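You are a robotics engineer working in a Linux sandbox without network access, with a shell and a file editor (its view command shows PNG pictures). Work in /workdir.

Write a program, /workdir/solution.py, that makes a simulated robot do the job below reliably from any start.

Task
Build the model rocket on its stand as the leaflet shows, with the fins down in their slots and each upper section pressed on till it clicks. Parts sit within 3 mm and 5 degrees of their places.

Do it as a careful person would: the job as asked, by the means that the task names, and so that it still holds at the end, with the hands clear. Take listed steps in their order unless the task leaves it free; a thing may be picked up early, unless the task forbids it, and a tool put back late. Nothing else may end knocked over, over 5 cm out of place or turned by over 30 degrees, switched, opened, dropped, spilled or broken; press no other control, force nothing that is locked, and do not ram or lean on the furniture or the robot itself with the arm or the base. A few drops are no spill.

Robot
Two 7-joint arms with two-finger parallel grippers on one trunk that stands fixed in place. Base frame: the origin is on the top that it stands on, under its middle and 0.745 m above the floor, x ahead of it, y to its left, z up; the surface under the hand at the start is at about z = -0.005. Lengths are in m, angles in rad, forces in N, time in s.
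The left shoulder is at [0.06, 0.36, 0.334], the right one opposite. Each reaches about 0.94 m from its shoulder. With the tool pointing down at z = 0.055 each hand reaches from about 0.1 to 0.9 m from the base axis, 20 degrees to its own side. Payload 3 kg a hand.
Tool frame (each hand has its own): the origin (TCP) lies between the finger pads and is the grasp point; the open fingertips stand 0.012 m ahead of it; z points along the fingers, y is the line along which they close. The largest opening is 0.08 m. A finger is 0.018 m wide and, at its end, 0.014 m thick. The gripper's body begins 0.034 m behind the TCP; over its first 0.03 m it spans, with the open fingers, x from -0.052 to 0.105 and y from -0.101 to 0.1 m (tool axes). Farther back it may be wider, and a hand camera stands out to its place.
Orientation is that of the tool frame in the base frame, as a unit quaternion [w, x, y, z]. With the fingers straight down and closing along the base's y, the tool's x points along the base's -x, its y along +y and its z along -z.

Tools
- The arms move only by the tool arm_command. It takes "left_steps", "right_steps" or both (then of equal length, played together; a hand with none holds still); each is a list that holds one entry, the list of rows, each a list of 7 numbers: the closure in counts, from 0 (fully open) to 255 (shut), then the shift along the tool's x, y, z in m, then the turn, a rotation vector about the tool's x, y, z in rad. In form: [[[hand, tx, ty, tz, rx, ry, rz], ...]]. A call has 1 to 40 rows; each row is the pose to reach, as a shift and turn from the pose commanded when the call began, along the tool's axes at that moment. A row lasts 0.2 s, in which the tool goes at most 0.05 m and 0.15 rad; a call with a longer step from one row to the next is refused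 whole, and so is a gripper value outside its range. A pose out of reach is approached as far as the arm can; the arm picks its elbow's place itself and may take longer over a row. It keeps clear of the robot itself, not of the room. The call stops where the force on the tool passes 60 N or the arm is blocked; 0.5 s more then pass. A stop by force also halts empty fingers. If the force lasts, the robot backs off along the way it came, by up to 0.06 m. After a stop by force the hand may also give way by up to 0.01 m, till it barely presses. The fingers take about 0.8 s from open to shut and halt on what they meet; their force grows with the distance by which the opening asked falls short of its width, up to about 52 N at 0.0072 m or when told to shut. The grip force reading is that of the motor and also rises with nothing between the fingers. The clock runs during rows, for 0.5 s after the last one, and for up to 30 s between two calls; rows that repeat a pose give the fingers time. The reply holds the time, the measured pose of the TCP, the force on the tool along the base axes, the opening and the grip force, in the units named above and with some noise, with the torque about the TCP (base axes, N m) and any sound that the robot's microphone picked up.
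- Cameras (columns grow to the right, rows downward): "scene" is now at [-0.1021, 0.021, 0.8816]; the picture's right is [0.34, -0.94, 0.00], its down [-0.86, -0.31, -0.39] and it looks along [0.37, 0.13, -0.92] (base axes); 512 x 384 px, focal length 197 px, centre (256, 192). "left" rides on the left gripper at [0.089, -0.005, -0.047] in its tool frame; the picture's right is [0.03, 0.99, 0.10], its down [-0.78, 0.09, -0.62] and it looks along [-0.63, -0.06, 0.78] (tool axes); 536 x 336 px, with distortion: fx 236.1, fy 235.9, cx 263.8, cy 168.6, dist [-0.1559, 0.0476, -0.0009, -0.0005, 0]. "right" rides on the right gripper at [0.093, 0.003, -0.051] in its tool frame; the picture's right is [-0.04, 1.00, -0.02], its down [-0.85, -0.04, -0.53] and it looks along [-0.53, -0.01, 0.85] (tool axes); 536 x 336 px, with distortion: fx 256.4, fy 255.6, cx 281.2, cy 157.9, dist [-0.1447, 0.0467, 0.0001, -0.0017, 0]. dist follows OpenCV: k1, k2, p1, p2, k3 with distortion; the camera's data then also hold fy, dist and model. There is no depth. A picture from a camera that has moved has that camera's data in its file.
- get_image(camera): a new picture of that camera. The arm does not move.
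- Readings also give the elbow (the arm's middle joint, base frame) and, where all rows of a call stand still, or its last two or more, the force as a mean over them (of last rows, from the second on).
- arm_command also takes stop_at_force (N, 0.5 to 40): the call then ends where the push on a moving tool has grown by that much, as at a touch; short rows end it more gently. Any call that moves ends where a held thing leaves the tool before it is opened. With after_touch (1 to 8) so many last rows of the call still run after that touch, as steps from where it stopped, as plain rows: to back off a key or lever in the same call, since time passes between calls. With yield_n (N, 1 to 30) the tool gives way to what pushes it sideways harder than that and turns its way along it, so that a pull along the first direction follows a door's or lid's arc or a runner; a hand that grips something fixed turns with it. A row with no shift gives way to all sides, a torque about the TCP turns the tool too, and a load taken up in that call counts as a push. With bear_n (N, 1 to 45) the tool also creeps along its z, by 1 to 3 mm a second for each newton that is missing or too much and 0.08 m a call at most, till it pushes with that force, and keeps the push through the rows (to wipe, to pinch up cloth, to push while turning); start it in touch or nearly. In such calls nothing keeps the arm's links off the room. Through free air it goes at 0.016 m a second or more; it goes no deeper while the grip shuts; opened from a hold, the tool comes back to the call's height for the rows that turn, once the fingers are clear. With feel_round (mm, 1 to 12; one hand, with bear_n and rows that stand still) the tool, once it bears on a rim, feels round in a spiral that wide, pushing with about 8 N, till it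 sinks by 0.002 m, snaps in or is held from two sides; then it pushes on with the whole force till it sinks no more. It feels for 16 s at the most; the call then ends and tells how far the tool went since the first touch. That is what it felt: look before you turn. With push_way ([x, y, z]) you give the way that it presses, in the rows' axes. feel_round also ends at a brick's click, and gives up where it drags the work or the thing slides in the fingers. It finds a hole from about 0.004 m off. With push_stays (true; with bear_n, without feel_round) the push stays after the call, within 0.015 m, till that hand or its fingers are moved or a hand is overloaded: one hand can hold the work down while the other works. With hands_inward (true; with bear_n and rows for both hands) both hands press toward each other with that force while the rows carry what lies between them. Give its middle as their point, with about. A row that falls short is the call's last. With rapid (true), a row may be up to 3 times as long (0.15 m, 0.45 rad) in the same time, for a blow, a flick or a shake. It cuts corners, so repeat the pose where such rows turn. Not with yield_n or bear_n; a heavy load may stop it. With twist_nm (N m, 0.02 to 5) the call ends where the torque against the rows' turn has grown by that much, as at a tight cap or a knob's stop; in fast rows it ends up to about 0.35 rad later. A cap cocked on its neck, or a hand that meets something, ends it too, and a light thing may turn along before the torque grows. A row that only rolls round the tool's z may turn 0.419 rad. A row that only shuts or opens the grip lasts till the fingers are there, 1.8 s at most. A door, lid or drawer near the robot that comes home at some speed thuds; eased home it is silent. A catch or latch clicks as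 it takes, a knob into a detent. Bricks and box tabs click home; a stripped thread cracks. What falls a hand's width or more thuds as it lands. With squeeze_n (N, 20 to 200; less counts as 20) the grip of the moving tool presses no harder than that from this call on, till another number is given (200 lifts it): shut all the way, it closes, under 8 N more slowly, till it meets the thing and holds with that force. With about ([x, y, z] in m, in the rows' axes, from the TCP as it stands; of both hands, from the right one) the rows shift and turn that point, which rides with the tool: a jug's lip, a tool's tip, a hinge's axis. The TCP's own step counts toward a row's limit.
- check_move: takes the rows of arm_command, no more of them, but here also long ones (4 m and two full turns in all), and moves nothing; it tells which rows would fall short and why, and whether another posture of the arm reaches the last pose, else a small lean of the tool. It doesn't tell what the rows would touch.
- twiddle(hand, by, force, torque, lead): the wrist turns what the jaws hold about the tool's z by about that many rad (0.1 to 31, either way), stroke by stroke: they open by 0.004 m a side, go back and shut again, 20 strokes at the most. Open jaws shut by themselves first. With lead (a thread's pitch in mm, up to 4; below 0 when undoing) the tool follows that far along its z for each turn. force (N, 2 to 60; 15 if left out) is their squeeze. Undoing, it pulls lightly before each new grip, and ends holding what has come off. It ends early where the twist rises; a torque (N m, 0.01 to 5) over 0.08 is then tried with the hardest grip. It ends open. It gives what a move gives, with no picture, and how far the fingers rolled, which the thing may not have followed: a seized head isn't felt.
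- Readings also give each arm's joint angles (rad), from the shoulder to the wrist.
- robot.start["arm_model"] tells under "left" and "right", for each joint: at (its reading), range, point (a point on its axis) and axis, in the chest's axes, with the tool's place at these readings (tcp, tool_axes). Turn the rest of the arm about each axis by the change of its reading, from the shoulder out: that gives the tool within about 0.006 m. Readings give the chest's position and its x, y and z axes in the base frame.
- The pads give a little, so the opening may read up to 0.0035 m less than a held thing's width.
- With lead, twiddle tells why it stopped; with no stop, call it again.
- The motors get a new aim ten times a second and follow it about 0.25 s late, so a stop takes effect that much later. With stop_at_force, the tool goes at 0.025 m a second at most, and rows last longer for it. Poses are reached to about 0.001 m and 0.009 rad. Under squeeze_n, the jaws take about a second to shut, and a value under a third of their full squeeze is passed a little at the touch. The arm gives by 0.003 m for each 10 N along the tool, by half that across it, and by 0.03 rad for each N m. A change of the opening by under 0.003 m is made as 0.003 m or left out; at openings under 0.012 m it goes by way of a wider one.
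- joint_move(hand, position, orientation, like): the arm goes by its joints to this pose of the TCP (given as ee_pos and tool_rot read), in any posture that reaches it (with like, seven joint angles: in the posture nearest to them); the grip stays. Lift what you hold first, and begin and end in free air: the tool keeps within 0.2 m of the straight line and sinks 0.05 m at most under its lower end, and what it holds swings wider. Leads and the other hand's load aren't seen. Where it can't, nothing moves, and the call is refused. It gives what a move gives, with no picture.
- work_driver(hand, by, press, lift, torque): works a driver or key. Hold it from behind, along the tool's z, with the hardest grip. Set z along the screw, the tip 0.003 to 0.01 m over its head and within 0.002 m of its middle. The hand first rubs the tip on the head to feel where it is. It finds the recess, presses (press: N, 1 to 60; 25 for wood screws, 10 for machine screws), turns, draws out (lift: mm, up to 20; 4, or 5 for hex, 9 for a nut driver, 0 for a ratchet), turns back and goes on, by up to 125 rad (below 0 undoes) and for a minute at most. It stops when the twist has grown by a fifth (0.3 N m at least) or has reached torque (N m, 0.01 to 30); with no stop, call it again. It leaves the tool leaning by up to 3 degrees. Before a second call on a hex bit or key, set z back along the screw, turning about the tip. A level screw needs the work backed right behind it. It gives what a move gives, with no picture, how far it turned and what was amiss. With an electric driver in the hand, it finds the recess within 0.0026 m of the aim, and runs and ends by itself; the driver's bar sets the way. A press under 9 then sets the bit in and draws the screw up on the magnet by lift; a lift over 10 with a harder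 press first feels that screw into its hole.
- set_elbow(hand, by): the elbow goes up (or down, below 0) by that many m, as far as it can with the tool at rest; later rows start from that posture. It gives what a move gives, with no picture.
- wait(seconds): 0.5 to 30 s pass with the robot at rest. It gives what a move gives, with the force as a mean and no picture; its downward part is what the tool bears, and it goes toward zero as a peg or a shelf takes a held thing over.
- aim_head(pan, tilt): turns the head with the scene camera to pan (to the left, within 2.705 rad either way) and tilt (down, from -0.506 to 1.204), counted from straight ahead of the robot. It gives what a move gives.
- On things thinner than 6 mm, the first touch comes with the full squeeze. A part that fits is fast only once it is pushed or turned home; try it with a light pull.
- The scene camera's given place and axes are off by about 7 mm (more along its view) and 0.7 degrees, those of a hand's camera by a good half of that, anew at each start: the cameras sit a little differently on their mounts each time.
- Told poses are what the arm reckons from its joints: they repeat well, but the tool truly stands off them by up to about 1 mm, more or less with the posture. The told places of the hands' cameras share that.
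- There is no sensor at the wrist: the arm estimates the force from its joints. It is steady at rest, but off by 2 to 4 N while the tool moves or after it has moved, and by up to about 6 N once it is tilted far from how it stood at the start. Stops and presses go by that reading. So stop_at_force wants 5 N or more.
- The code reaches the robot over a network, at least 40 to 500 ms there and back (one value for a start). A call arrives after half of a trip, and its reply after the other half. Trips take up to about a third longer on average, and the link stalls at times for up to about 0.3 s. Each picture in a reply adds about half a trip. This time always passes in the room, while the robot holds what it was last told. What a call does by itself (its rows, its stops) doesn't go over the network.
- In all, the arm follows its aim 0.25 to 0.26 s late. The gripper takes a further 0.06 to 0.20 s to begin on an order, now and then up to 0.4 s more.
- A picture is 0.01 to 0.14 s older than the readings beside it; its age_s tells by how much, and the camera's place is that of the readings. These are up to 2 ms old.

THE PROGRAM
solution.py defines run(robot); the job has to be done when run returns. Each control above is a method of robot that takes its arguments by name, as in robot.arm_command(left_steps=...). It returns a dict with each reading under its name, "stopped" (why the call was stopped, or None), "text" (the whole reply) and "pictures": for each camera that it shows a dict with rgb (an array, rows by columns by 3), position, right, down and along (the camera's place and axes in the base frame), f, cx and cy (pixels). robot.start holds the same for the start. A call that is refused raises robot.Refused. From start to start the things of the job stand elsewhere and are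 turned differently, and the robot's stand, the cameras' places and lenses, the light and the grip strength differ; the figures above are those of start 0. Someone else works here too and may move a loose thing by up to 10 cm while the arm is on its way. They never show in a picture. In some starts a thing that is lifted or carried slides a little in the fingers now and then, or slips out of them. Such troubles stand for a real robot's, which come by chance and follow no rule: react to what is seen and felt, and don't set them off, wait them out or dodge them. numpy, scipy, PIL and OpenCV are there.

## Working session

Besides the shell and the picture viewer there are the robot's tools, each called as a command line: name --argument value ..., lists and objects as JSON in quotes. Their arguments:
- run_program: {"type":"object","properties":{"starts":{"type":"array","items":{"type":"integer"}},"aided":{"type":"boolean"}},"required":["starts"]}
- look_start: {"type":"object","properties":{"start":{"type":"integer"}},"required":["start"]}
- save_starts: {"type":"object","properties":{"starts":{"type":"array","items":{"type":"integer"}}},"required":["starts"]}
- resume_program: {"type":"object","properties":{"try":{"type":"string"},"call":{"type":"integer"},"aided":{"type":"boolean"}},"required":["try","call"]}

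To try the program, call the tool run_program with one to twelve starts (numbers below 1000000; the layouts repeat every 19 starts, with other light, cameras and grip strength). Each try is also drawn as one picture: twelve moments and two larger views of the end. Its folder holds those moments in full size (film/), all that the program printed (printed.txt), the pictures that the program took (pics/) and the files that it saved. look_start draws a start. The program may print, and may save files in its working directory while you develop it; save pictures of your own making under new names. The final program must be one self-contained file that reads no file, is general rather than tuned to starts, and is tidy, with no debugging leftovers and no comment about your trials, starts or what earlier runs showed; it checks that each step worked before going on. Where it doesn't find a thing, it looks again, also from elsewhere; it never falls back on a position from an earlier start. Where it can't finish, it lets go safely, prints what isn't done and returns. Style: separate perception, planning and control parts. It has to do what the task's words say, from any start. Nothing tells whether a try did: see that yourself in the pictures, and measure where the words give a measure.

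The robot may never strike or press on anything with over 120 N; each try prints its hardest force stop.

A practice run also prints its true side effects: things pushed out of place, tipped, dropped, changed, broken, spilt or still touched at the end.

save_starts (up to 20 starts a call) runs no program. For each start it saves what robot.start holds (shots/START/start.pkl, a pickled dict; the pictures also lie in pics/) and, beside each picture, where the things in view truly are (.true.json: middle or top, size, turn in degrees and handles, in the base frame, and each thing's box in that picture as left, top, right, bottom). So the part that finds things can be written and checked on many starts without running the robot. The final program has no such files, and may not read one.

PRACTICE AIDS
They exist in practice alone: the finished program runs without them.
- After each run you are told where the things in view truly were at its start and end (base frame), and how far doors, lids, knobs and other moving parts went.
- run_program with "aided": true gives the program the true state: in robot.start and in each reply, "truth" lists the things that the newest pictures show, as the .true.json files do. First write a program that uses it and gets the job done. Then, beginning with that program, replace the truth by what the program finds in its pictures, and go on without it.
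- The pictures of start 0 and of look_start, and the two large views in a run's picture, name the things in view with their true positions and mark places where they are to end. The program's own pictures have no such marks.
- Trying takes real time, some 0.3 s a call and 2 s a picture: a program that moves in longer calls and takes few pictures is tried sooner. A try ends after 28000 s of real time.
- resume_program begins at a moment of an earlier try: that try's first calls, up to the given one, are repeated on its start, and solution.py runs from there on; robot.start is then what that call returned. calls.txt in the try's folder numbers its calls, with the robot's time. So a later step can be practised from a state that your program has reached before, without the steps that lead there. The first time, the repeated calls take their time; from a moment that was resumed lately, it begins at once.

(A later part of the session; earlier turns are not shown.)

```bash
cd /workdir && ls -la . src dev runs && wc -l src/*.py dev/*.py && cat src/00_head.py src/10_geometry.py src/20_shapes.py
```

```text
.:
total 112
drwxr-xr-x  9 agent agent  4096 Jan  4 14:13 .
drwxr-xr-x 22 root  root   4096 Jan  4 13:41 ..
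drwxr-xr-x  2 agent agent  4096 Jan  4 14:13 dev
drwxr-xr-x  2 agent agent  4096 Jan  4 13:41 pics
drwxr-xr-x 23 agent agent  4096 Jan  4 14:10 runs
drwxr-xr-x 22 agent agent  4096 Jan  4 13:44 shots
-rw-r--r--  1 agent agent 23521 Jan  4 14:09 solution.py
drwxr-xr-x  2 agent agent  4096 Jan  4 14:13 src
drwxr-xr-x  3 agent agent  4096 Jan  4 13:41 start0
-rw-r--r--  1 agent agent   487 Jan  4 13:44 t1.py
-rw-r--r--  1 agent agent   674 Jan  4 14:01 t10.py
-rw-r--r--  1 agent agent  1179 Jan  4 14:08 t11.py
-rw-r--r--  1 agent agent  1514 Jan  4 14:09 t12.py
-rw-r--r--  1 agent agent   531 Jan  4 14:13 t13.py
-rw-r--r--  1 agent agent   459 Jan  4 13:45 t2.py
-rw-r--r--  1 agent agent   851 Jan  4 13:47 t3.py
-rw-r--r--  1 agent agent   612 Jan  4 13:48 t4.py
-rw-r--r--  1 agent agent   694 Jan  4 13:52 t5.py
-rw-r--r--  1 agent agent  1166 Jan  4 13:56 t6.py
-rw-r--r--  1 agent agent   641 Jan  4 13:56 t7.py
-rw-r--r--  1 agent agent  3065 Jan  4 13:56 t8.py
-rw-r--r--  1 agent agent  1198 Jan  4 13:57 t9.py
drwxr-xr-x  2 agent agent  4096 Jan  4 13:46 v

dev:
total 56
drwxr-xr-x 2 agent agent  4096 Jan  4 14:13 .
drwxr-xr-x 9 agent agent  4096 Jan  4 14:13 ..
-rw-r--r-- 1 agent agent  4535 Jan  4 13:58 collect.py
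-rw-r--r-- 1 agent agent 18357 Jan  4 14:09 k.py
-rw-r--r-- 1 agent agent  2056 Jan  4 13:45 lib0.py
-rw-r--r-- 1 agent agent   912 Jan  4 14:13 load.py
-rw-r--r-- 1 agent agent   566 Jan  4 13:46 mont.py
-rw-r--r-- 1 agent agent  1170 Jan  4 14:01 selfm.py
-rw-r--r-- 1 agent agent   629 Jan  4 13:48 x0.py

runs:
total 92
drwxr-xr-x 23 agent agent 4096 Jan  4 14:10 .
drwxr-xr-x  9 agent agent 4096 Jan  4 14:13 ..
drwxr-xr-x  4 agent agent 4096 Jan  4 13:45 002_start0
drwxr-xr-x  4 agent agent 4096 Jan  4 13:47 003_start2
drwxr-xr-x  4 agent agent 4096 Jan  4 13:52 004_start16
drwxr-xr-x  4 agent agent 4096 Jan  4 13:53 005_start16
drwxr-xr-x  4 agent agent 4096 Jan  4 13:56 006_start0
drwxr-xr-x  4 agent agent 4096 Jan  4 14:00 007_start0
drwxr-xr-x  4 agent agent 4096 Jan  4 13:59 007_start1
drwxr-xr-x  4 agent agent 4096 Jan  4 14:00 007_start6
drwxr-xr-x  4 agent agent 4096 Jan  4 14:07 008_start18
drwxr-xr-x  4 agent agent 4096 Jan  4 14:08 008_start37
drwxr-xr-x  4 agent agent 4096 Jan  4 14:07 008_start56
drwxr-xr-x  4 agent agent 4096 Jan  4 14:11 009_start10
drwxr-xr-x  4 agent agent 4096 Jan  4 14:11 009_start11
drwxr-xr-x  4 agent agent 4096 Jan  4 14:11 009_start13
drwxr-xr-x  4 agent agent 4096 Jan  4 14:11 009_start14
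drwxr-xr-x  4 agent agent 4096 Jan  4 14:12 009_start16
drwxr-xr-x  4 agent agent 4096 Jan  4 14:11 009_start17
drwxr-xr-x  4 agent agent 4096 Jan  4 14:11 009_start2
drwxr-xr-x  4 agent agent 4096 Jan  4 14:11 009_start3
drwxr-xr-x  4 agent agent 4096 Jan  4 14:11 009_start5
drwxr-xr-x  4 agent agent 4096 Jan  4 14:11 009_start8

src:
total 56
drwxr-xr-x 2 agent agent  4096 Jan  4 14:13 .
drwxr-xr-x 9 agent agent  4096 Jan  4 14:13 ..
-rw-r--r-- 1 agent agent   284 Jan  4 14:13 00_head.py
-rw-r--r-- 1 agent agent  2702 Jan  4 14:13 10_geometry.py
-rw-r--r-- 1 agent agent  6876 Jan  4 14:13 20_shapes.py
-rw-r--r-- 1 agent agent   305 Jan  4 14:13 21_tmp.py
-rw-r--r-- 1 agent agent  6566 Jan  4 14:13 22_views.py
-rw-r--r-- 1 agent agent  4866 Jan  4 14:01 40_kin.py
-rw-r--r-- 1 agent agent 10564 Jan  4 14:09 42_space.py
   12 src/00_head.py
   98 src/10_geometry.py
  141 src/20_shapes.py
    7 src/21_tmp.py
  132 src/22_views.py
   96 src/40_kin.py
  219 src/42_space.py
   83 dev/collect.py
  423 dev/k.py
   43 dev/lib0.py
   15 dev/load.py
   11 dev/mont.py
   18 dev/selfm.py
   11 dev/x0.py
 1309 total
"""Builds the model rocket on its stand."""

import itertools

import cv2
import numpy as np
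from scipy import ndimage
from scipy.optimize import least_squares
from scipy.spatial import ConvexHull
from scipy.spatial.distance import cdist
from scipy.spatial.transform import Rotation

# ======================================================================================
# Geometry helpers. A pose is a 4 x 4 matrix; most helpers also take stacks of poses.
# ======================================================================================

UP = np.array([0.0, 0.0, 1.0])
SIDES = ("left", "right")
THIRD = 2 * np.pi / 3


def other(side):
    return "right" if side == "left" else "left"


def unit(v):
    v = np.asarray(v, float)
    return v / np.maximum(np.linalg.norm(v, axis=-1, keepdims=True), 1e-12)


def norm(v):
    return np.linalg.norm(v, axis=-1)


def wrap(angle, period=2 * np.pi):
    return (angle + period / 2) % period - period / 2


def pose(rotation=None, position=(0, 0, 0)):
    T = np.eye(4)
    if rotation is not None:
        T[:3, :3] = rotation
    T[:3, 3] = position
    return T


def shift(*offset):
    return pose(None, offset[0] if len(offset) == 1 else offset)


def turn(axis, angle):
    """Turn about the axis 'x', 'y' or 'z'; an array of angles gives a stack."""
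    angle = np.asarray(angle, float)
    i, j = {"x": (1, 2), "y": (2, 0), "z": (0, 1)}[axis]
    T = np.zeros(angle.shape + (4, 4))
    T[...] = np.eye(4)
    T[..., i, i] = T[..., j, j] = np.cos(angle)
    T[..., j, i] = np.sin(angle)
    T[..., i, j] = -T[..., j, i]
    return T


def inv(T):
    out = np.zeros_like(T)
    out[..., :3, :3] = np.swapaxes(T[..., :3, :3], -1, -2)
    out[..., :3, 3] = -(out[..., :3, :3] @ T[..., :3, 3:])[..., 0]
    out[..., 3, 3] = 1
    return out


def apply(T, points):
    return np.asarray(points, float) @ T[:3, :3].T + T[:3, 3]


def from_step(step):
    """Pose of a shift (first three numbers) and a rotation vector (last three)."""
    return pose(cv2.Rodrigues(np.asarray(step[3:6], float))[0], step[:3])


def to_step(T):
    return np.r_[T[:3, 3], Rotation.from_matrix(T[:3, :3]).as_rotvec()]


def between(A, B, step, angle):
    """Poses on the straight way from A to B, at most that far apart; B is the last."""
    way = to_step(inv(A) @ B)
    count = max(1, int(np.ceil(max(norm(way[:3]) / step, norm(way[3:]) / angle))))
    return [A @ from_step(way * (i + 1) / count) for i in range(count)]


def frame(z, x_hint, position=(0, 0, 0)):
    """Pose with that z axis whose x axis lies nearest to the hint."""
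    z = unit(z)
    y = np.cross(z, x_hint)
    y = unit(y if norm(y) > 1e-6 else np.cross(z, np.roll(x_hint, 1)))
    return pose(np.stack([np.cross(y, z), y, z], 1), position)


def heading(angle):
    return np.array([np.cos(angle), np.sin(angle), 0.0])


def bearing(v):
    return np.arctan2(v[1], v[0])


def angle_between(a, b):
    return np.arccos(np.clip(np.sum(unit(a) * unit(b), -1), -1, 1))


# ======================================================================================
# PERCEPTION: shapes. A shape gives points on its edges and tells what it hides.
# ======================================================================================

MM = 0.001


def along_lines(lines, spacing):
    """Points and directions along straight lines, keeping off their ends."""
    points, ways = [np.zeros((0, 3))], [np.zeros((0, 3))]
    for a, b in np.asarray(lines, float):
        count = max(1, int(norm(b - a) / spacing + 0.37))
        points.append(a + (b - a) * ((np.arange(count) + 1) / (count + 1))[:, None])
        ways.append(np.tile(unit(b - a), (count, 1)))
    return np.vstack(points), np.vstack(ways)


def loop_lines(corners):
    return list(zip(corners, np.roll(corners, -1, 0)))


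def prism(outline, axis, low, high):
    """The two end faces of a convex outline drawn out along an axis."""
    return [np.insert(np.array(outline, float), axis, level, 1) for level in (low, high)]


def box(xs, ys, zs):
    return prism([(xs[0], ys[0]), (xs[1], ys[0]), (xs[1], ys[1]), (xs[0], ys[1])], 2, *zs)


class Blocks:
    """A shape made of convex prisms."""

    def __init__(self, prisms, spacing, lines=None):
        self.prisms = prisms
        self.corners = np.vstack([np.vstack(faces) for faces in prisms])
        self.planes = [np.unique(ConvexHull(np.vstack(faces)).equations.round(9), axis=0)
                       for faces in prisms]
        if lines is None:
            lines = [line for a, b in prisms for line in loop_lines(a) + loop_lines(b) + list(zip(a, b))]
        self.points, self.ways = along_lines(lines, spacing)

    def edges(self, eye):
        return self.points, self.ways, np.ones(len(self.points), bool)

    def hides(self, points, eye, grown):
        """Whether the shape, grown by that much, lies between each point and the eye."""
        hidden = np.zeros(len(points), bool)
        for planes in self.planes:
            start = points @ planes[:, :3].T + planes[:, 3] - grown
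            rate = (eye - points) @ planes[:, :3].T + 1e-12
            cross = -start / rate
            hidden |= np.where(rate < 0, cross, 0).max(1) < np.where(rate > 0, cross, 1).min(1)
        return hidden


class Turned:
    """A shape turned round its z axis. The side and the rings are (radius, height) pairs."""

    def __init__(self, side, rings, bore=(0.0, 0.0), spacing=1.5 * MM):
        self.side, self.bore = np.array(side, float), bore
        self.radius, self.height = self.side.max(0)
        round_about = np.arange(24) * np.pi / 12
        self.corners = np.vstack([self.ring(r, z, round_about)[0] for r, z in side])
        parts = [self.ring(r, z, np.linspace(0, 2 * np.pi, min(120, int(2 * np.pi * r / spacing)), False))
                 for r, z in rings]
        self.points, self.ways = (np.vstack(column) for column in zip(*parts))
        flank = [((r, 0, z), (r2, 0, z2)) for (r, z), (r2, z2) in zip(side, side[1:]) if z2 - z > 0.5 * MM]
        self.flank = along_lines(flank, spacing)

    @staticmethod
    def ring(radius, height, angles):
        c, s = np.cos(angles), np.sin(angles)
        return np.c_[radius * c, radius * s, np.full(len(c), height)], np.c_[-s, c, 0 * c]

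    def edges(self, eye):
        (r, _, z), (dr, _, dz) = self.flank[0].T, self.flank[1].T
        cosine = (r + dr / dz * (eye[2] - z)) / max(norm(eye[:2]), 1e-9)
        points, ways, valid = [self.points], [self.ways], [np.ones(len(self.points), bool)]
        for sign in (1, -1):
            angle = bearing(eye) + sign * np.arccos(np.clip(cosine, -1, 1))
            points.append(np.c_[r * np.cos(angle), r * np.sin(angle), z])
            ways.append(np.c_[dr * np.cos(angle), dr * np.sin(angle), dz])
            valid.append(abs(cosine) < 0.95)
        return np.vstack(points), np.vstack(ways), np.concatenate(valid)

    def radius_at(self, z):
        return np.interp(z, self.side[:, 1], self.side[:, 0])

    def contains(self, points, grown):
        r, z = norm(points[..., :2]), points[..., 2]
        inside = (z > -grown) & (z < self.height + grown) & (r < self.radius_at(z - grown) + grown)
        return inside & ((r > self.bore[0] - grown) | (z > self.bore[1] - grown))

    def hides(self, points, eye, grown):
        rays = unit(eye - points)
        offset = points - UP * self.height / 2
        nearest = -np.sum(offset * rays, 1)
        size = np.hypot(self.radius, self.height / 2) + abs(grown)
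        half = np.sqrt(np.maximum(size ** 2 - norm(offset) ** 2 + nearest ** 2, 0))
        first, last = np.maximum(nearest - half, 0), np.minimum(nearest + half, norm(eye - points))
        near = last > first
        steps = first[near, None] + (last - first)[near, None] * np.linspace(0.02, 1, 50) ** 1.4
        hidden = np.zeros(len(points), bool)
        hidden[near] = self.contains(points[near, None] + rays[near, None] * steps[..., None], grown).any(1)
        return hidden


class SlottedCan(Turned):
    """The fin can: three T-slots run down from its top, the first along its x axis."""

    def __init__(self, radius, shoulder, spigot, height, bore, back, lip, pocket, neck, floor):
        side = [(radius, 0), (radius, shoulder), (spigot, shoulder + 1e-6), (spigot, height)]
        super().__init__(side, side + [(bore, height)], (bore, 1.0), 1.2 * MM)
        self.back, self.lip, self.pocket, self.neck, self.floor = back, lip, pocket, neck, floor
        whole = ~self.in_slot(self.points, -0.7 * MM)
        mouth, rim = np.sqrt(spigot ** 2 - neck ** 2), np.sqrt(radius ** 2 - neck ** 2)
        top = [(mouth, neck), (lip, neck), (lip, pocket), (back, pocket)]
        top = [(x, y, height) for x, y in top + [(x, -y) for x, y in top[::-1]]]
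        down = [line for y in (neck, -neck) for line in (
            ((mouth, y, height), (mouth, y, shoulder)), ((mouth, y, shoulder), (rim, y, shoulder)),
            ((rim, y, shoulder), (rim, y, floor)))]
        points, ways = (np.vstack(column) for column in zip(
            along_lines(list(zip(top, top[1:])), 0.9 * MM), along_lines(down, 2 * MM)))
        thirds = turn("z", np.arange(3) * THIRD)
        self.points = np.vstack([self.points[whole]] + [apply(T, points) for T in thirds])
        self.ways = np.vstack([self.ways[whole]] + [apply(T, ways) for T in thirds])

    def in_slot(self, points, grown):
        angle = wrap(np.arctan2(points[..., 1], points[..., 0]), THIRD)
        r = norm(points[..., :2])
        x, y = r * np.cos(angle), abs(r * np.sin(angle))
        width = np.where(x < self.lip - grown, self.pocket, self.neck) - grown
        return (x > self.back + grown) & (y < width) & (points[..., 2] > self.floor)

    def contains(self, points, grown):
        inside = super().contains(points, grown)
        inside[inside] = ~self.in_slot(points[inside], grown)
        return inside
```

```bash
cd /workdir && cat src/21_tmp.py src/22_views.py dev/load.py dev/x0.py
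```

```text
PIXEL_SHIFT=-0.5
def finger_shape(opening):
    w=opening/2/MM
    out=[]
    for s in (1,-1):
        out+= [prism(np.array([(s*(w+y),z) for y,z in o])*MM,0,-x*MM,x*MM) for o,x in (([(0,12),(14,12),(15,-6),(0,-6)],9),([(8,-6),(17,-6),(27,-24),(27,-36),(17,-36),(15,-20)],10.5))]
    return Blocks(out,1)
# ======================================================================================
# PERCEPTION: pictures, and the edges of a shape in them
# ======================================================================================

def told_pose(picture):
    """A picture's camera pose as the robot tells it: x right, y down, z ahead."""
    u, _, vt = np.linalg.svd(np.stack([picture[k] for k in ("right", "down", "along")], 1))
    return pose(u @ vt, picture["position"])


def pick(image, pixels):
    """The image's values at (column, row) positions of any array shape."""
    flat = pixels.reshape(-1, 2).astype(np.float32)
    grid = np.zeros((len(flat) // 512 + 1, 512, 2), np.float32)
    grid.reshape(-1, 2)[:len(flat)] = flat
    values = cv2.remap(image, grid, None, cv2.INTER_LINEAR, borderMode=cv2.BORDER_REPLICATE)
    return values.reshape((-1,) + image.shape[2:])[:len(flat)].reshape(pixels.shape[:-1] + image.shape[2:])


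class View:
    """A picture with its camera. A hand camera's view also knows its tool and fingers."""

    # Brightness and two colour differences; colour counts more, as shadows have none.
    CHANNELS = np.array([[0.33, 0.34, 0.33], [0.9, -0.9, 0], [-0.4, -0.4, 0.8]], np.float32)

    def __init__(self, picture, side=None, tool=None, opening=0.0):
        self.rgb = np.ascontiguousarray(picture["rgb"])
        self.size = np.array(self.rgb.shape[1::-1])
        self.focal = np.array([picture["f"], picture.get("fy", picture["f"])], float)
        self.centre = np.array([picture["cx"], picture["cy"]], float) + PIXEL_SHIFT
        self.dist = np.array(picture.get("dist", np.zeros(5)), float)
        self.side, self.tool, self.opening = side, tool, opening
        self.told = told_pose(picture)
        self.place(self.told)
        self.smooth = cv2.GaussianBlur(self.rgb.astype(np.float32), (0, 0), 0.7)
        self.tones = self.smooth @ self.CHANNELS.T
        self.screens = [] if tool is None else [(finger_shape(opening), tool)]

    def place(self, T):
        self.pose, self.to_camera, self.eye = T, inv(T), T[:3, 3]

    def pixels(self, local):
        """Where points given in the camera's frame show."""
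        k1, k2, p1, p2, k3 = self.dist
        depth = np.maximum(local[..., 2], 1e-4)
        x, y = local[..., 0] / depth, local[..., 1] / depth
        r2 = np.minimum(x * x + y * y, 4.0)
        radial = 1 + r2 * (k1 + r2 * (k2 + r2 * k3))
        bent = [x * radial + 2 * p1 * x * y + p2 * (r2 + 2 * x * x),
                y * radial + p1 * (r2 + 2 * y * y) + 2 * p2 * x * y]
        return np.stack(bent, -1) * self.focal + self.centre

    def project(self, points):
        return self.pixels(apply(self.to_camera, points))

    def frames(self, points, border=3):
        """Whether the points lie inside the picture."""
        local = apply(self.to_camera, points)
        pixels = self.pixels(local)
        ahead = local[..., 2] > 0.6 * norm(local[..., :2])
        return ahead & (pixels > border).all(-1) & (pixels < self.size - 1 - border).all(-1)

    def shows(self, points, screens=(), grown=2 * MM):
        """Whether the points lie in the picture, hidden by no finger and no (shape, pose)."""
        shown = self.frames(points)
        for shape, T in self.screens + list(screens):
            if shown.any():
                back = np.linalg.inv(T)
                shown[shown] = ~shape.hides(apply(back, points[shown]), apply(back, self.eye), grown)
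        return shown

    def local_rays(self, pixels):
        seen = ((np.asarray(pixels, float) - self.centre) / self.focal).reshape(-1, 1, 2)
        steps = (cv2.TERM_CRITERIA_COUNT, 30, 0)
        flat = cv2.undistortPointsIter(seen, np.eye(3), self.dist, None, None, steps)[:, 0]
        return unit(np.c_[flat, np.ones(len(flat))])


class Trace:
    """The edge points of a posed shape that a view shows, and the picture's edges near them."""

    def __init__(self, view, shape, T, screens=()):
        self.view = view
        eye = apply(np.linalg.inv(T), view.eye)
        points, ways, shown = shape.edges(eye)
        shown &= norm(np.cross(ways, unit(eye - points))) > 0.25
        shown[shown] = view.shows(apply(T, points[shown]), screens)
        shown[shown] = ~shape.hides(points[shown], eye, -0.15 * MM)
        self.index, self.points, self.ways = np.flatnonzero(shown), points[shown], ways[shown]
        self.aim(view.to_camera @ T)

    def aim(self, to_camera):
        self.pixels = self.view.pixels(apply(to_camera, self.points))
        way = unit(self.view.pixels(apply(to_camera, self.points + 1e-4 * self.ways)) - self.pixels)
        self.normals = way[:, ::-1] * [1, -1]

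    def match(self, reach):
        """Takes the best edge within that many pixels across each point."""
        steps = np.arange(-reach - 1, reach + 1.01, 0.5)
        sideways = self.normals[:, None, None, ::-1] * [1, -1] * np.array([-1.2, 0, 1.2])[:, None]
        grid = self.pixels[:, None, None] + self.normals[:, None, None] * steps[:, None, None] + sideways
        profile = pick(self.view.tones, grid).mean(2)
        slope = norm(profile[:, 2:] - profile[:, :-2])
        left, middle, right = slope[:, :-2], slope[:, 1:-1], slope[:, 2:]
        merit = ((middle >= left) & (middle > right)) * middle / (middle + 12)
        best = (merit * np.exp(-(steps[2:-2] / reach) ** 2)).argmax(1)
        rows = np.arange(len(best))
        a, b, c = left[rows, best], middle[rows, best], right[rows, best]
        offset = steps[2:-2][best] + np.clip(0.25 * (c - a) / np.maximum(2 * b - a - c, 1e-6), -.25, .25)
        self.found = self.pixels + self.normals * offset[:, None]
        self.weights = np.clip((b - 2) / 6, 0, 1) * (merit[rows, best] > 0)
        return self

    def misses(self, to_camera):
        """Distances in pixels from the matched edges, for a pose in the camera's frame."""
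        return np.sum((self.view.pixels(apply(to_camera, self.points)) - self.found) * self.normals, 1)


def robust_solve(misses, weights, x, width, noise=1.0, rounds=4):
    """Minimises the misses, with little regard for those beyond width, plus |x| squared.

    Returns the solution and its covariance."""
    base, start = misses(x), x
    J = np.stack([(misses(x + step) - base) / 1e-3 for step in np.eye(len(x)) * 1e-3], 1)
    for _ in range(rounds):
        miss = base + J @ (x - start)
        w = weights / (1 + (miss / width) ** 2) ** 2 / noise ** 2
        H = J.T @ (J * w[:, None]) + np.eye(len(x))
        x = x - np.linalg.solve(H, J.T @ (w * miss) + x)
    return x, np.linalg.inv(H)


import sys,glob,pickle,time,os
for f in sorted(glob.glob('/workdir/src/*.py')): exec(compile(open(f).read(),f,'exec'))
exec(open('/workdir/dev/x0.py').read())
SETS=sorted(glob.glob('/workdir/runs/00[79]_*/data.pkl'))
def tile(view,pts,centre,w,out=400,gamma=0.8,cols=None):
    c=np.round(centre); im=cv2.getRectSubPix(view.rgb,(w|1,w|1),(float(c[0]),float(c[1]))); k=out/(w|1)
    im=cv2.resize(im,(out,out),interpolation=cv2.INTER_CUBIC); im=(255*(im/255)**gamma).astype(np.uint8)
    for i,p in enumerate(pts):
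        v=(p-c+(w|1)/2)*k
        if 0<=v[0]<out-1 and 0<=v[1]<out-1: im[int(v[1]-.5):int(v[1]-.5)+2,int(v[0]-.5):int(v[0]-.5)+2]=(0,255,0) if cols is None else cols[i]
    return im
def sheet(tiles,n,name='/workdir/v/a.png'):
    tiles=list(tiles)
    while len(tiles)%n: tiles.append(tiles[0]*0)
    cv2.imwrite(name,np.vstack([np.hstack(tiles[i:i+n]) for i in range(0,len(tiles),n)])[:,:,::-1])
import pickle,time
np.set_printoptions(precision=3,suppress=True,linewidth=200)
def rp(r,s):
    q=r[s+'_tool_rot']; return pose(Rotation.from_quat(q[1:]+q[:1]).as_matrix(),r[s+'_ee_pos'])
def jm(robot,K,s,q):
    T=K.tool(q); qq=Rotation.from_matrix(T[:3,:3]).as_quat()
    try:
        return robot.joint_move(hand=s,position=T[:3,3].tolist(),orientation=np.roll(qq,1).tolist(),like=K.to_reading(q).tolist())
    except robot.Refused as e:
        print('refused',e); return None
def extra(r): return [l for l in r['text'].split('\n') if not l.startswith(('left_','right_','chest','head','time','left joints','right joints'))]
```

```bash
cd /workdir && cat src/40_kin.py src/42_space.py dev/collect.py
```

```text
# ======================================================================================
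# PLANNING: arm kinematics
# ======================================================================================

class Kinematics:
    """One seven-joint arm. Angles q are Denavit-Hartenberg angles, not the readings."""

    UPPER, FORE, ELBOW, WRIST, TOOL = 0.316, 0.384, 0.0825, 0.088, 0.207

    def __init__(self, start, side):
        model = start["arm_model"][side]
        self.mirror = mirror = -1 if side == "left" else 1
        self.sign = np.array([mirror, 1, mirror, -1, mirror, -1, mirror])
        self.zero = np.array([0, 0, 0, 0, 0, np.pi, mirror * np.pi / 4])
        ends = self.from_reading(np.array(model["range"]).T)
        self.low, self.high = ends.min(0), ends.max(0)
        self.shoulder = np.add(start["chest position"], model["point"][0])
        half = np.pi / 2
        table = [(0, 0, 0), (0, 0, -half), (0, self.UPPER, half), (self.ELBOW, 0, half),
                 (-self.ELBOW, self.FORE, -half), (0, 0, half), (self.WRIST, 0, half)]
        self.links = [turn("x", twist) @ shift(a, 0, d) for a, d, twist in table]
        self.links[0] = shift(self.shoulder)
        self.flange = shift(0, 0, self.TOOL) @ turn("z", np.pi - self.zero[6])

    def from_reading(self, reading):
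        return np.asarray(reading) * self.sign + self.zero

    def to_reading(self, q):
        return (q - self.zero) * self.sign

    def frames(self, q):
        """Poses of the seven links and of the tool: shape (..., 8, 4, 4)."""
        turns = turn("z", q)
        T, out = np.eye(4), []
        for i, link in enumerate(self.links):
            T = T @ link @ turns[..., i, :, :]
            out.append(T)
        return np.stack(out + [T @ self.flange], -3)

    def tool(self, q):
        return self.frames(q)[..., 7, :, :]

    def slack(self, q):
        """How far the joint nearest to its end still is from it."""
        return np.minimum(q - self.low, self.high - q).min(-1)

    def jacobian(self, frames):
        axes = frames[..., :7, :3, 2]
        levers = frames[..., 7:, :3, 3] - frames[..., :7, :3, 3]
        return np.swapaxes(np.concatenate([np.cross(axes, levers), axes], -1), -1, -2)

    def postures(self, tools, count=40, slack=0.05):
        """Postures that reach the stacked tool poses, and the pose's index for each."""
        last = np.linspace(self.low[6] + slack, self.high[6] - slack, count + 2)[1:-1]
        T6 = (tools @ inv(self.flange))[:, None] @ inv(self.links[6] @ turn("z", last))
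        index = np.repeat(np.arange(len(tools)), count)
        q7 = np.tile(last, len(tools))
        T6 = T6.reshape(-1, 4, 4)
        v = np.einsum("nji,nj->ni", T6[:, :3, :3], self.shoulder - T6[:, :3, 3])
        upper, fore = np.hypot(self.UPPER, self.ELBOW), np.hypot(self.FORE, self.ELBOW)
        cosine = (upper ** 2 + fore ** 2 - norm(v) ** 2) / (2 * upper * fore)
        q4 = (np.arccos(np.clip(cosine, -1, 1)) + np.arctan2(self.FORE, self.ELBOW)
              + np.arctan2(self.UPPER, self.ELBOW) - 2 * np.pi)
        wx = self.ELBOW - self.ELBOW * np.cos(q4) - self.UPPER * np.sin(q4)
        wz = -self.FORE + self.ELBOW * np.sin(q4) - self.UPPER * np.cos(q4)
        sine = wz / np.maximum(norm(v[:, :2]), 1e-9)
        ok = (abs(cosine) < 1) & (abs(sine) < 1) & (q4 > self.low[3] + slack)
        T6, v, q4, q7, wx, sine, index = (a[ok] for a in (T6, v, q4, q7, wx, sine, index))
        found = []
        for total in (np.arcsin(sine), np.pi - np.arcsin(sine)):
            q6 = (total - np.arctan2(v[:, 1], v[:, 0])) % (2 * np.pi)
            ux = v[:, 0] * np.cos(q6) - v[:, 1] * np.sin(q6)
            q5 = wrap(np.arctan2(0, wx) - np.arctan2(-v[:, 2], ux))
            R = T6 @ inv(self.links[3] @ turn("z", q4) @ self.links[4] @ turn("z", q5)
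                         @ self.links[5] @ turn("z", q6))
            for s in (1, -1):
                q1 = np.arctan2(s * R[:, 1, 2], s * R[:, 0, 2])
                q2 = s * np.arccos(np.clip(R[:, 2, 2], -1, 1))
                q3 = np.arctan2(s * R[:, 2, 1], -s * R[:, 2, 0])
                found.append(np.stack([q1, q2, q3, q4, q5, q6, q7], 1))
        q, index = np.concatenate(found), np.tile(index, 4)
        ok = self.slack(q) > slack
        return q[ok], index[ok]

    def follow(self, q, tools, rounds=2):
        """Postures that reach nearby tool poses with the least joint motion."""
        for _ in range(rounds):
            frames = self.frames(q)
            T, J = frames[..., 7, :, :], self.jacobian(frames)
            spin = np.cross(T[..., :3, :3], tools[..., :3, :3], axis=-2).sum(-1) / 2
            error = np.concatenate([tools[..., :3, 3] - T[..., :3, 3], spin], -1)
            Jt = np.swapaxes(J, -1, -2)
            q = q + (Jt @ np.linalg.solve(J @ Jt + 1e-5 * np.eye(6), error[..., None]))[..., 0]
        return q


# ======================================================================================
# PLANNING: free space and ways through it
# ======================================================================================

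def beads(first, last, radius, count):
    """Balls (x, y, z, radius) in a row."""
    return np.c_[np.linspace(first, last, count), np.full(count, radius)]


LINK_BALLS = [np.vstack(rows) for rows in (
    (beads((0, -.075, 0), (0, -.03, 0), .058, 2), beads((0, -.03, -.06), (0, 0, -.17), .058, 3)),
    (beads((0, 0, .03), (0, 0, .075), .058, 2), beads((0, -.06, .03), (0, -.17, 0), .058, 3)),
    (beads((0, 0, -.1), (.02, .02, -.05), .057, 2), beads((.083, .02, 0), (.083, .06, 0), .054, 2)),
    (beads((0, 0, .02), (0, 0, .06), .054, 2), beads((-.06, .05, .02), (-.083, .1, 0), .057, 2)),
    (beads((0, 0, -.22), (0, .04, -.17), .055, 2), beads((0, .07, -.13), (0, .09, -.06), .035, 3),
     beads((0, .05, 0), (0, .08, 0), .05, 2)),
    ((0, 0, 0, .052), beads((.088, .035, 0), (.088, -.01, 0), .05, 2)),
    ((0, 0, .075, .047), (.03, .03, .082, .03), (.052, .052, .085, .026)))]
LINK_OF_BALL = np.concatenate([np.full(len(b), i) for i, b in enumerate(LINK_BALLS)])
HAND_BALLS = np.vstack(
    [beads((x, -.093, -.044), (x, .093, -.044), .011, 16) for x in (-.009, .009)]
    + [beads((0, -.082, z), (0, .082, z), .025, 7) for z in (-.06, -.082)]
    + [beads((-.045, y, -.057), (-.045, y, -.074), .013, 2) for y in (-.007, .007)]
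    + [beads((.035, 0, -.092), (.07, 0, -.077), .012, 3), (.097, 0, -.063, .025)])


def link_balls(kin):
    """The links of that arm, each in its own frame: the left arm mirrors the right."""
    flips = ([1, kin.mirror, 1, 1], [1, 1, kin.mirror, 1])
    return [balls * flips[i % 2] for i, balls in enumerate(LINK_BALLS)]


def hand_balls(opening):
    """The gripper with its camera and fingers, in the tool frame."""
    finger = np.vstack(
        [beads((x, .007, .0055), (x, .007, -.002), .0068, 2) for x in (-.003, .003)]
        + [beads((x, .002, .0105), (x, .012, .0105), .002, 2) for x in (-.0075, .0075)]
        + [beads((0, .013, -.011), (0, .018, -.028), .0105, 3)])
    finger[:, 1] += opening / 2
    return np.vstack([HAND_BALLS, finger, finger * [1, -1, 1, 1]])


def carry(T, balls):
    """Middles of the balls for each of the stacked poses."""
    return balls[:, :3] @ np.swapaxes(T[..., :3, :3], -1, -2) + T[..., None, :3, 3]


class Solid:
    """A prism with rounded upright edges: a box, a cylinder or something between."""

    def __init__(self, T, half, radius=0.0, margin=0.0):
        self.to_local, self.middle = inv(T), T[:3, 3]
        self.half, self.radius, self.margin = np.array(half, float), radius, margin
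        self.extent = abs(T[:3, :3]) @ (self.half + [radius, radius, 0]) + margin

    def distance(self, points):
        p = abs(apply(self.to_local, points)) - self.half
        side = norm(np.maximum(p[:, :2], 0)) + np.minimum(p[:, :2].max(1), 0) - self.radius
        outside = np.hypot(np.maximum(side, 0), np.maximum(p[:, 2], 0))
        return outside + np.minimum(np.maximum(side, p[:, 2]), 0) - self.margin


def trunk_solids(shoulders):
    """The camera mast and the feet of the arms, with the room that the robot keeps from them."""
    solids = [Solid(shift(0, 0, .025), (0, 0, .025), .052, .002),
              Solid(shift(-.04, 0, .075), (.105, .027, .025)),
              Solid(frame((-.16, 0, .75), (1, 0, 0), (-.085, 0, .475)), (.005, 0, .42), .02),
              Solid(shift(-.13, 0, .92), (.06, .08, .06), 0, .02)]
    for x, y, _ in shoulders:
        solids += [Solid(shift(x - .045, y, .02), (.06, .035, .02), .05, .026),
                   Solid(shift(x - .02, y, .07), (.02, 0, .075), .06, .031),
                   Solid(shift(x - .03, y, -.004), (.13, .097, .005))]
    return solids


class Space:
    """Clearances of one arm, with a given opening and load, from all that stands still."""

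    RANGE = 0.04        # larger clearances are all the same
    LINK_ROOM = 0.015   # the links need that much more than the hand: the elbow may stray

    def __init__(self, kin, solids, other_arm, floor, opening, load=None):
        self.kin, self.solids, self.other_arm, self.floor = kin, solids, other_arm, floor
        self.hand = hand_balls(opening)
        if load is not None:
            self.hand = np.vstack([self.hand, load])
        self.links = link_balls(kin)
        self.link_radii = np.concatenate(self.links)[:, 3]

    def ball_clearance(self, middles, radii):
        points = middles.reshape(-1, 3)
        gap = points[:, 2] - self.floor
        if len(points):
            reach = radii.max() + self.RANGE
            x, y, z = np.ascontiguousarray(points.T)
            low, high = points.min(0), points.max(0)

            def within(a, b):
                if (a > high).any() or (b < low).any():
                    return []
                return np.flatnonzero((z < b[2]) & (z > a[2]) & (x > a[0]) & (x < b[0])
                                      & (y > a[1]) & (y < b[1]))

            for solid in self.solids:
                near = within(solid.middle - solid.extent - reach, solid.middle + solid.extent + reach)
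                if len(near):
                    gap[near] = np.minimum(gap[near], solid.distance(points[near]))
            for balls in self.other_arm:
                near = within((balls[:, :3] - balls[:, 3:]).min(0) - reach,
                              (balls[:, :3] + balls[:, 3:]).max(0) + reach)
                if len(near):
                    apart = cdist(points[near], balls[:, :3]) - balls[:, 3]
                    gap[near] = np.minimum(gap[near], apart.min(1))
        return (gap.reshape(middles.shape[:-1]) - radii).min(-1, initial=self.RANGE)

    def hand_clearance(self, tools):
        return self.ball_clearance(carry(tools, self.hand), self.hand[:, 3])

    def link_clearance(self, q, frames=None):
        frames = self.kin.frames(q) if frames is None else frames
        middles = np.concatenate([carry(frames[:, i], b) for i, b in enumerate(self.links)], 1)
        free, upper = LINK_OF_BALL >= 2, LINK_OF_BALL < 2
        wrist = np.arange(len(free)) >= np.flatnonzero(LINK_OF_BALL == 4)[3]
        gap = self.ball_clearance(middles[:, free], self.link_radii[free] + self.LINK_ROOM)
        big = self.hand[self.hand[:, 3] > 0.012]
        outer = np.concatenate([middles[:, wrist], carry(frames[:, 7], big), frames[:, 7:, :3, 3]], 1)
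        radii = np.r_[self.link_radii[wrist], big[:, 3], 0.05]
        apart = norm(outer[:, :, None] - middles[:, None, upper])
        own = (apart - radii[:, None] - self.link_radii[upper]).min((1, 2), initial=1)
        return np.minimum(gap, own - 0.032)

    def clearance(self, q):
        frames = self.kin.frames(q)
        return np.minimum(self.link_clearance(q, frames), self.hand_clearance(frames[:, 7]))


def arm_obstacle(kin, q):
    """The resting arm as groups of balls, with the room that the robot keeps around it."""
    frames = kin.frames(q)
    fingers = beads((0, -.045, -.01), (0, .045, -.01), .025, 3)
    groups = link_balls(kin) + [np.vstack([HAND_BALLS[HAND_BALLS[:, 3] > 0.012], fingers])]
    placed = [np.c_[carry(T, balls), balls[:, 3] + 0.02] for T, balls in zip(frames, groups)]
    return [np.vstack(placed[:2]), np.vstack(placed[2:5]), np.vstack(placed[5:])]


class Router:
    """Finds a way in joint space: straight if possible, else by two random trees."""

    ROOM = 0.025

    def __init__(self, space, start, goal):
        self.space, self.ends = space, np.array([start, goal])
        self.end_room = space.clearance(self.ends) - 0.003
        self.random = np.random.default_rng(0)

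    def free_part(self, a, b):
        """The share of the straight move from a to b that is free."""
        count = int(norm(b - a) / 0.05) + 1
        q = np.linspace(a, b, count + 1)[1:]
        need = (self.end_room + 0.04 * norm(q[:, None] - self.ends)).min(1)
        blocked = np.flatnonzero(self.space.clearance(q) < np.minimum(need, self.ROOM))
        return blocked[0] / count if len(blocked) else 1.0

    def grow(self, tree, target, limit):
        nodes, parents = tree
        nearest = int(norm(np.array(nodes) - target).argmin())
        share = min(1.0, limit / max(norm(target - nodes[nearest]), 1e-9))
        step = (target - nodes[nearest]) * share
        part = self.free_part(nodes[nearest], nodes[nearest] + step)
        if part > 0:
            nodes.append(nodes[nearest] + step * (1 if part == 1 else 0.8 * part))
            parents.append(nearest)
        return part

    def find(self, tries=400):
        if self.free_part(*self.ends) == 1:
            return list(self.ends)
        kin = self.space.kin
        trees = [([q], [-1]) for q in self.ends]
        for attempt in range(tries):
            middle = self.ends[0] + (self.ends[1] - self.ends[0]) * self.random.random()
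            target = middle + self.random.normal(size=7) * min(1.2, 0.3 + attempt / 100)
            target = np.clip(target, kin.low + 0.15, kin.high - 0.15)
            first, second = trees[attempt % 2], trees[1 - attempt % 2]
            if self.grow(first, target, 1.2) > 0 and self.grow(second, first[0][-1], 99) == 1:
                halves = []
                for nodes, parents in trees:
                    chain = [len(nodes) - 1]
                    while parents[chain[-1]] >= 0:
                        chain.append(parents[chain[-1]])
                    halves.append([nodes[i] for i in chain])
                return self.shorten(halves[0][::-1] + halves[1][1:])
        return None

    def shorten(self, way):
        for _ in range(3):
            i = 1
            while i < len(way) - 1:
                before, after = way[i - 1], way[i + 1]
                if self.free_part(before, after) == 1:
                    del way[i]
                    continue
                drawn_in = 0.7 * way[i] + 0.15 * (before + after)
                if self.free_part(before, drawn_in) == 1 and self.free_part(drawn_in, after) == 1:
                    way[i] = drawn_in
                i += 1
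        return way


def hops(kin, a, b):
    """Splits a joint move so that the robot has no reason to take another way than the straight."""
    track = kin.tool(np.linspace(a, b, 21))[:, :3, 3]
    stray = cdist(track, np.linspace(track[0], track[-1], 21)).min(1).max()
    sag = min(track[0, 2], track[-1, 2]) - track[:, 2].min()
    if stray < 0.13 and sag < 0.025:
        return [b]
    return hops(kin, a, (a + b) / 2) + hops(kin, (a + b) / 2, b)


def run(robot):
    K={s:Kinematics(robot.start,s) for s in SIDES}
    M={}
    for s in SIDES:
        p=robot.start['pictures'][s]; U,_,V=np.linalg.svd(np.stack([p['right'],p['down'],p['along']],1)); M[s]=inv(rp(robot.start,s))@pose(U@V,p['position'])
    S={}; data=[]; TR={}
    def note(r):
        for t in r['truth']:
            L=TR.setdefault(t['name'],[])
            if t['name'] in('leaflet','rocket fin'): L[:]=[x for x in L if norm(np.subtract(x['centre'],t['centre']))>0.02]+[t]
            else: L[:]=[t]
    note(robot.start)
    floor=TR['rocket stand'][0]['foot_top_z'][0]
    S['r']=robot.arm_command(**{s+'_steps':[[[0,0,0,(robot.start[s+'_ee_pos'][2]-0.47)*i/6,0,0,0] for i in range(1,7)]] for s in SIDES})
    def cur(s): return K[s].from_reading(S['r'][s+'_joint angles'])
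    def space(s):
        so=trunk_solids([K[k].shoulder for k in SIDES])
        for L in TR.values():
            for t in L:
                h=np.array(t['size'])/2
                if t['tilt']>45: h=h[[2,1,0]]
                so.append(Solid(shift(t['centre'])@turn('z',np.radians(t['yaw'])),h,0,0.005))
        return Space(K[s],so,arm_obstacle(K[other(s)],cur(other(s))),floor,0.08)
    def goq(s,Q,sp):
        for q in Q:
            w=time.time(); way=Router(sp,cur(s),q).find()
            if way is None: print('noway',time.time()-w); continue
            for a,b in zip(way,way[1:]):
                for h in hops(K[s],a,b):
                    q0=cur(s); t0=S['r']['time_s']
                    r=jm(robot,K[s],s,h)
                    if r is None: print('REF',s,q0.round(3).tolist(),h.round(3).tolist(),cur(other(s)).round(3).tolist()); break
                    S['r']=r
                    if abs(cur(s)-h).max()>0.15 or extra(r): print('DEV',s,h,cur(s),extra(r))
                if r is None: break
            if r: return True
        return False
    def options(s,Ts,sp,cost=0):
        Ts=np.array(Ts); cost=np.zeros(len(Ts))+cost; ok=sp.hand_clearance(Ts)>0.015; Ts=Ts[ok]; cost=cost[ok]
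        if not len(Ts): return np.zeros((0,7))
        Q,i=K[s].postures(Ts,60,0.15); ok=sp.link_clearance(Q)>0.015; Q=Q[ok]
        return Q[np.argsort(norm(Q-cur(s))+cost[i[ok]]+2*np.maximum(0,0.55-K[s].frames(Q)[:,3,2,3])*5)]
    def snap(s,tag):
        if s!='scene': S['r']=robot.wait(seconds=0.5)
        r=robot.get_image(camera=s); note(r)
        data.append(dict(tag=tag,side=s,pic=r['pictures'][s],read={k:v for k,v in S['r'].items() if k not in('pictures','truth','text')},truth=r['truth']))
    def park(s):
        m=1 if s=='left' else -1
        return goq(s,[np.array([m*1.5,-0.25,0,-1.9,0,1.65,-m*0.78])],space(s))
    for s in SIDES: snap(s,'raised')
    park('right')
    for s in SIDES:
        m=1 if s=='left' else -1
        for pos,tgt,yaw in (((0.5,0.12,0.58),(0.48,0.1),0),((0.3,0.04,0.48),(0.22,0.08),-1.57),((0.42,0.35,0.58),(0.47,0.3),0.6),((0.36,0.6,0.55),(0.36,0.55),0)):
            pos=np.multiply(pos,[1,m,1]); T=frame(np.array([tgt[0],tgt[1]*m,0])-pos,heading(m*yaw+np.pi/2),pos)@inv(M[s]); sp=space(s)
            if goq(s,options(s,[T],sp)[::3][:3],sp): snap(s,'survey')
            else: print('fail survey',s,pos)
        park(s)
    robot.aim_head(pan=0.0,tilt=1.15); snap('scene','scene')
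    rng=np.random.default_rng(int(robot.start['left_ee_pos'][0]*1e4))
    for s in ('right','left'):
        for name in ('rocket stand','fin can','fin holder','body tube','payload bay','nose cone'):
            if name not in TR: continue
            c=np.array(TR[name][0]['centre'])
            best=min(SIDES,key=lambda k:abs(norm(c[:2]-K[k].shoulder[:2])-0.52))
            if best!=s: continue
            used=[]
            for n in range(3 if name[0] in 'rf' else 2):
                c=np.array(TR[name][0]['centre'])
                Ts=[];cs=[];az=[]
                tilt=rng.uniform(-0.4,0.6); d=rng.uniform(0.13,0.17)+0.02*(name[0]=='r')
                for yaw in np.arange(12)*np.pi/6:
                    for dd in (0,0.03,0.06):
                        T=turn('z',yaw)@turn('y',np.pi-tilt); C=T@M[s]
                        T[:3,3]=c-C[:3,2]*(d+dd)-C[:3,3]
                        if all(abs(wrap(yaw-u))>1.0 for u in used): Ts.append(T); cs.append(dd*60)
                sp=space(s)
                if goq(s,options(s,Ts,sp,np.array(cs))[::5][:3],sp):
                    snap(s,name); used.append(bearing(K[s].tool(cur(s))[:3,1])-np.pi/2)
                else: print('fail',name)
        if s=='right': park(s)
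    pickle.dump(data,open('data.pkl','wb'))
    print(' '*2500)
```

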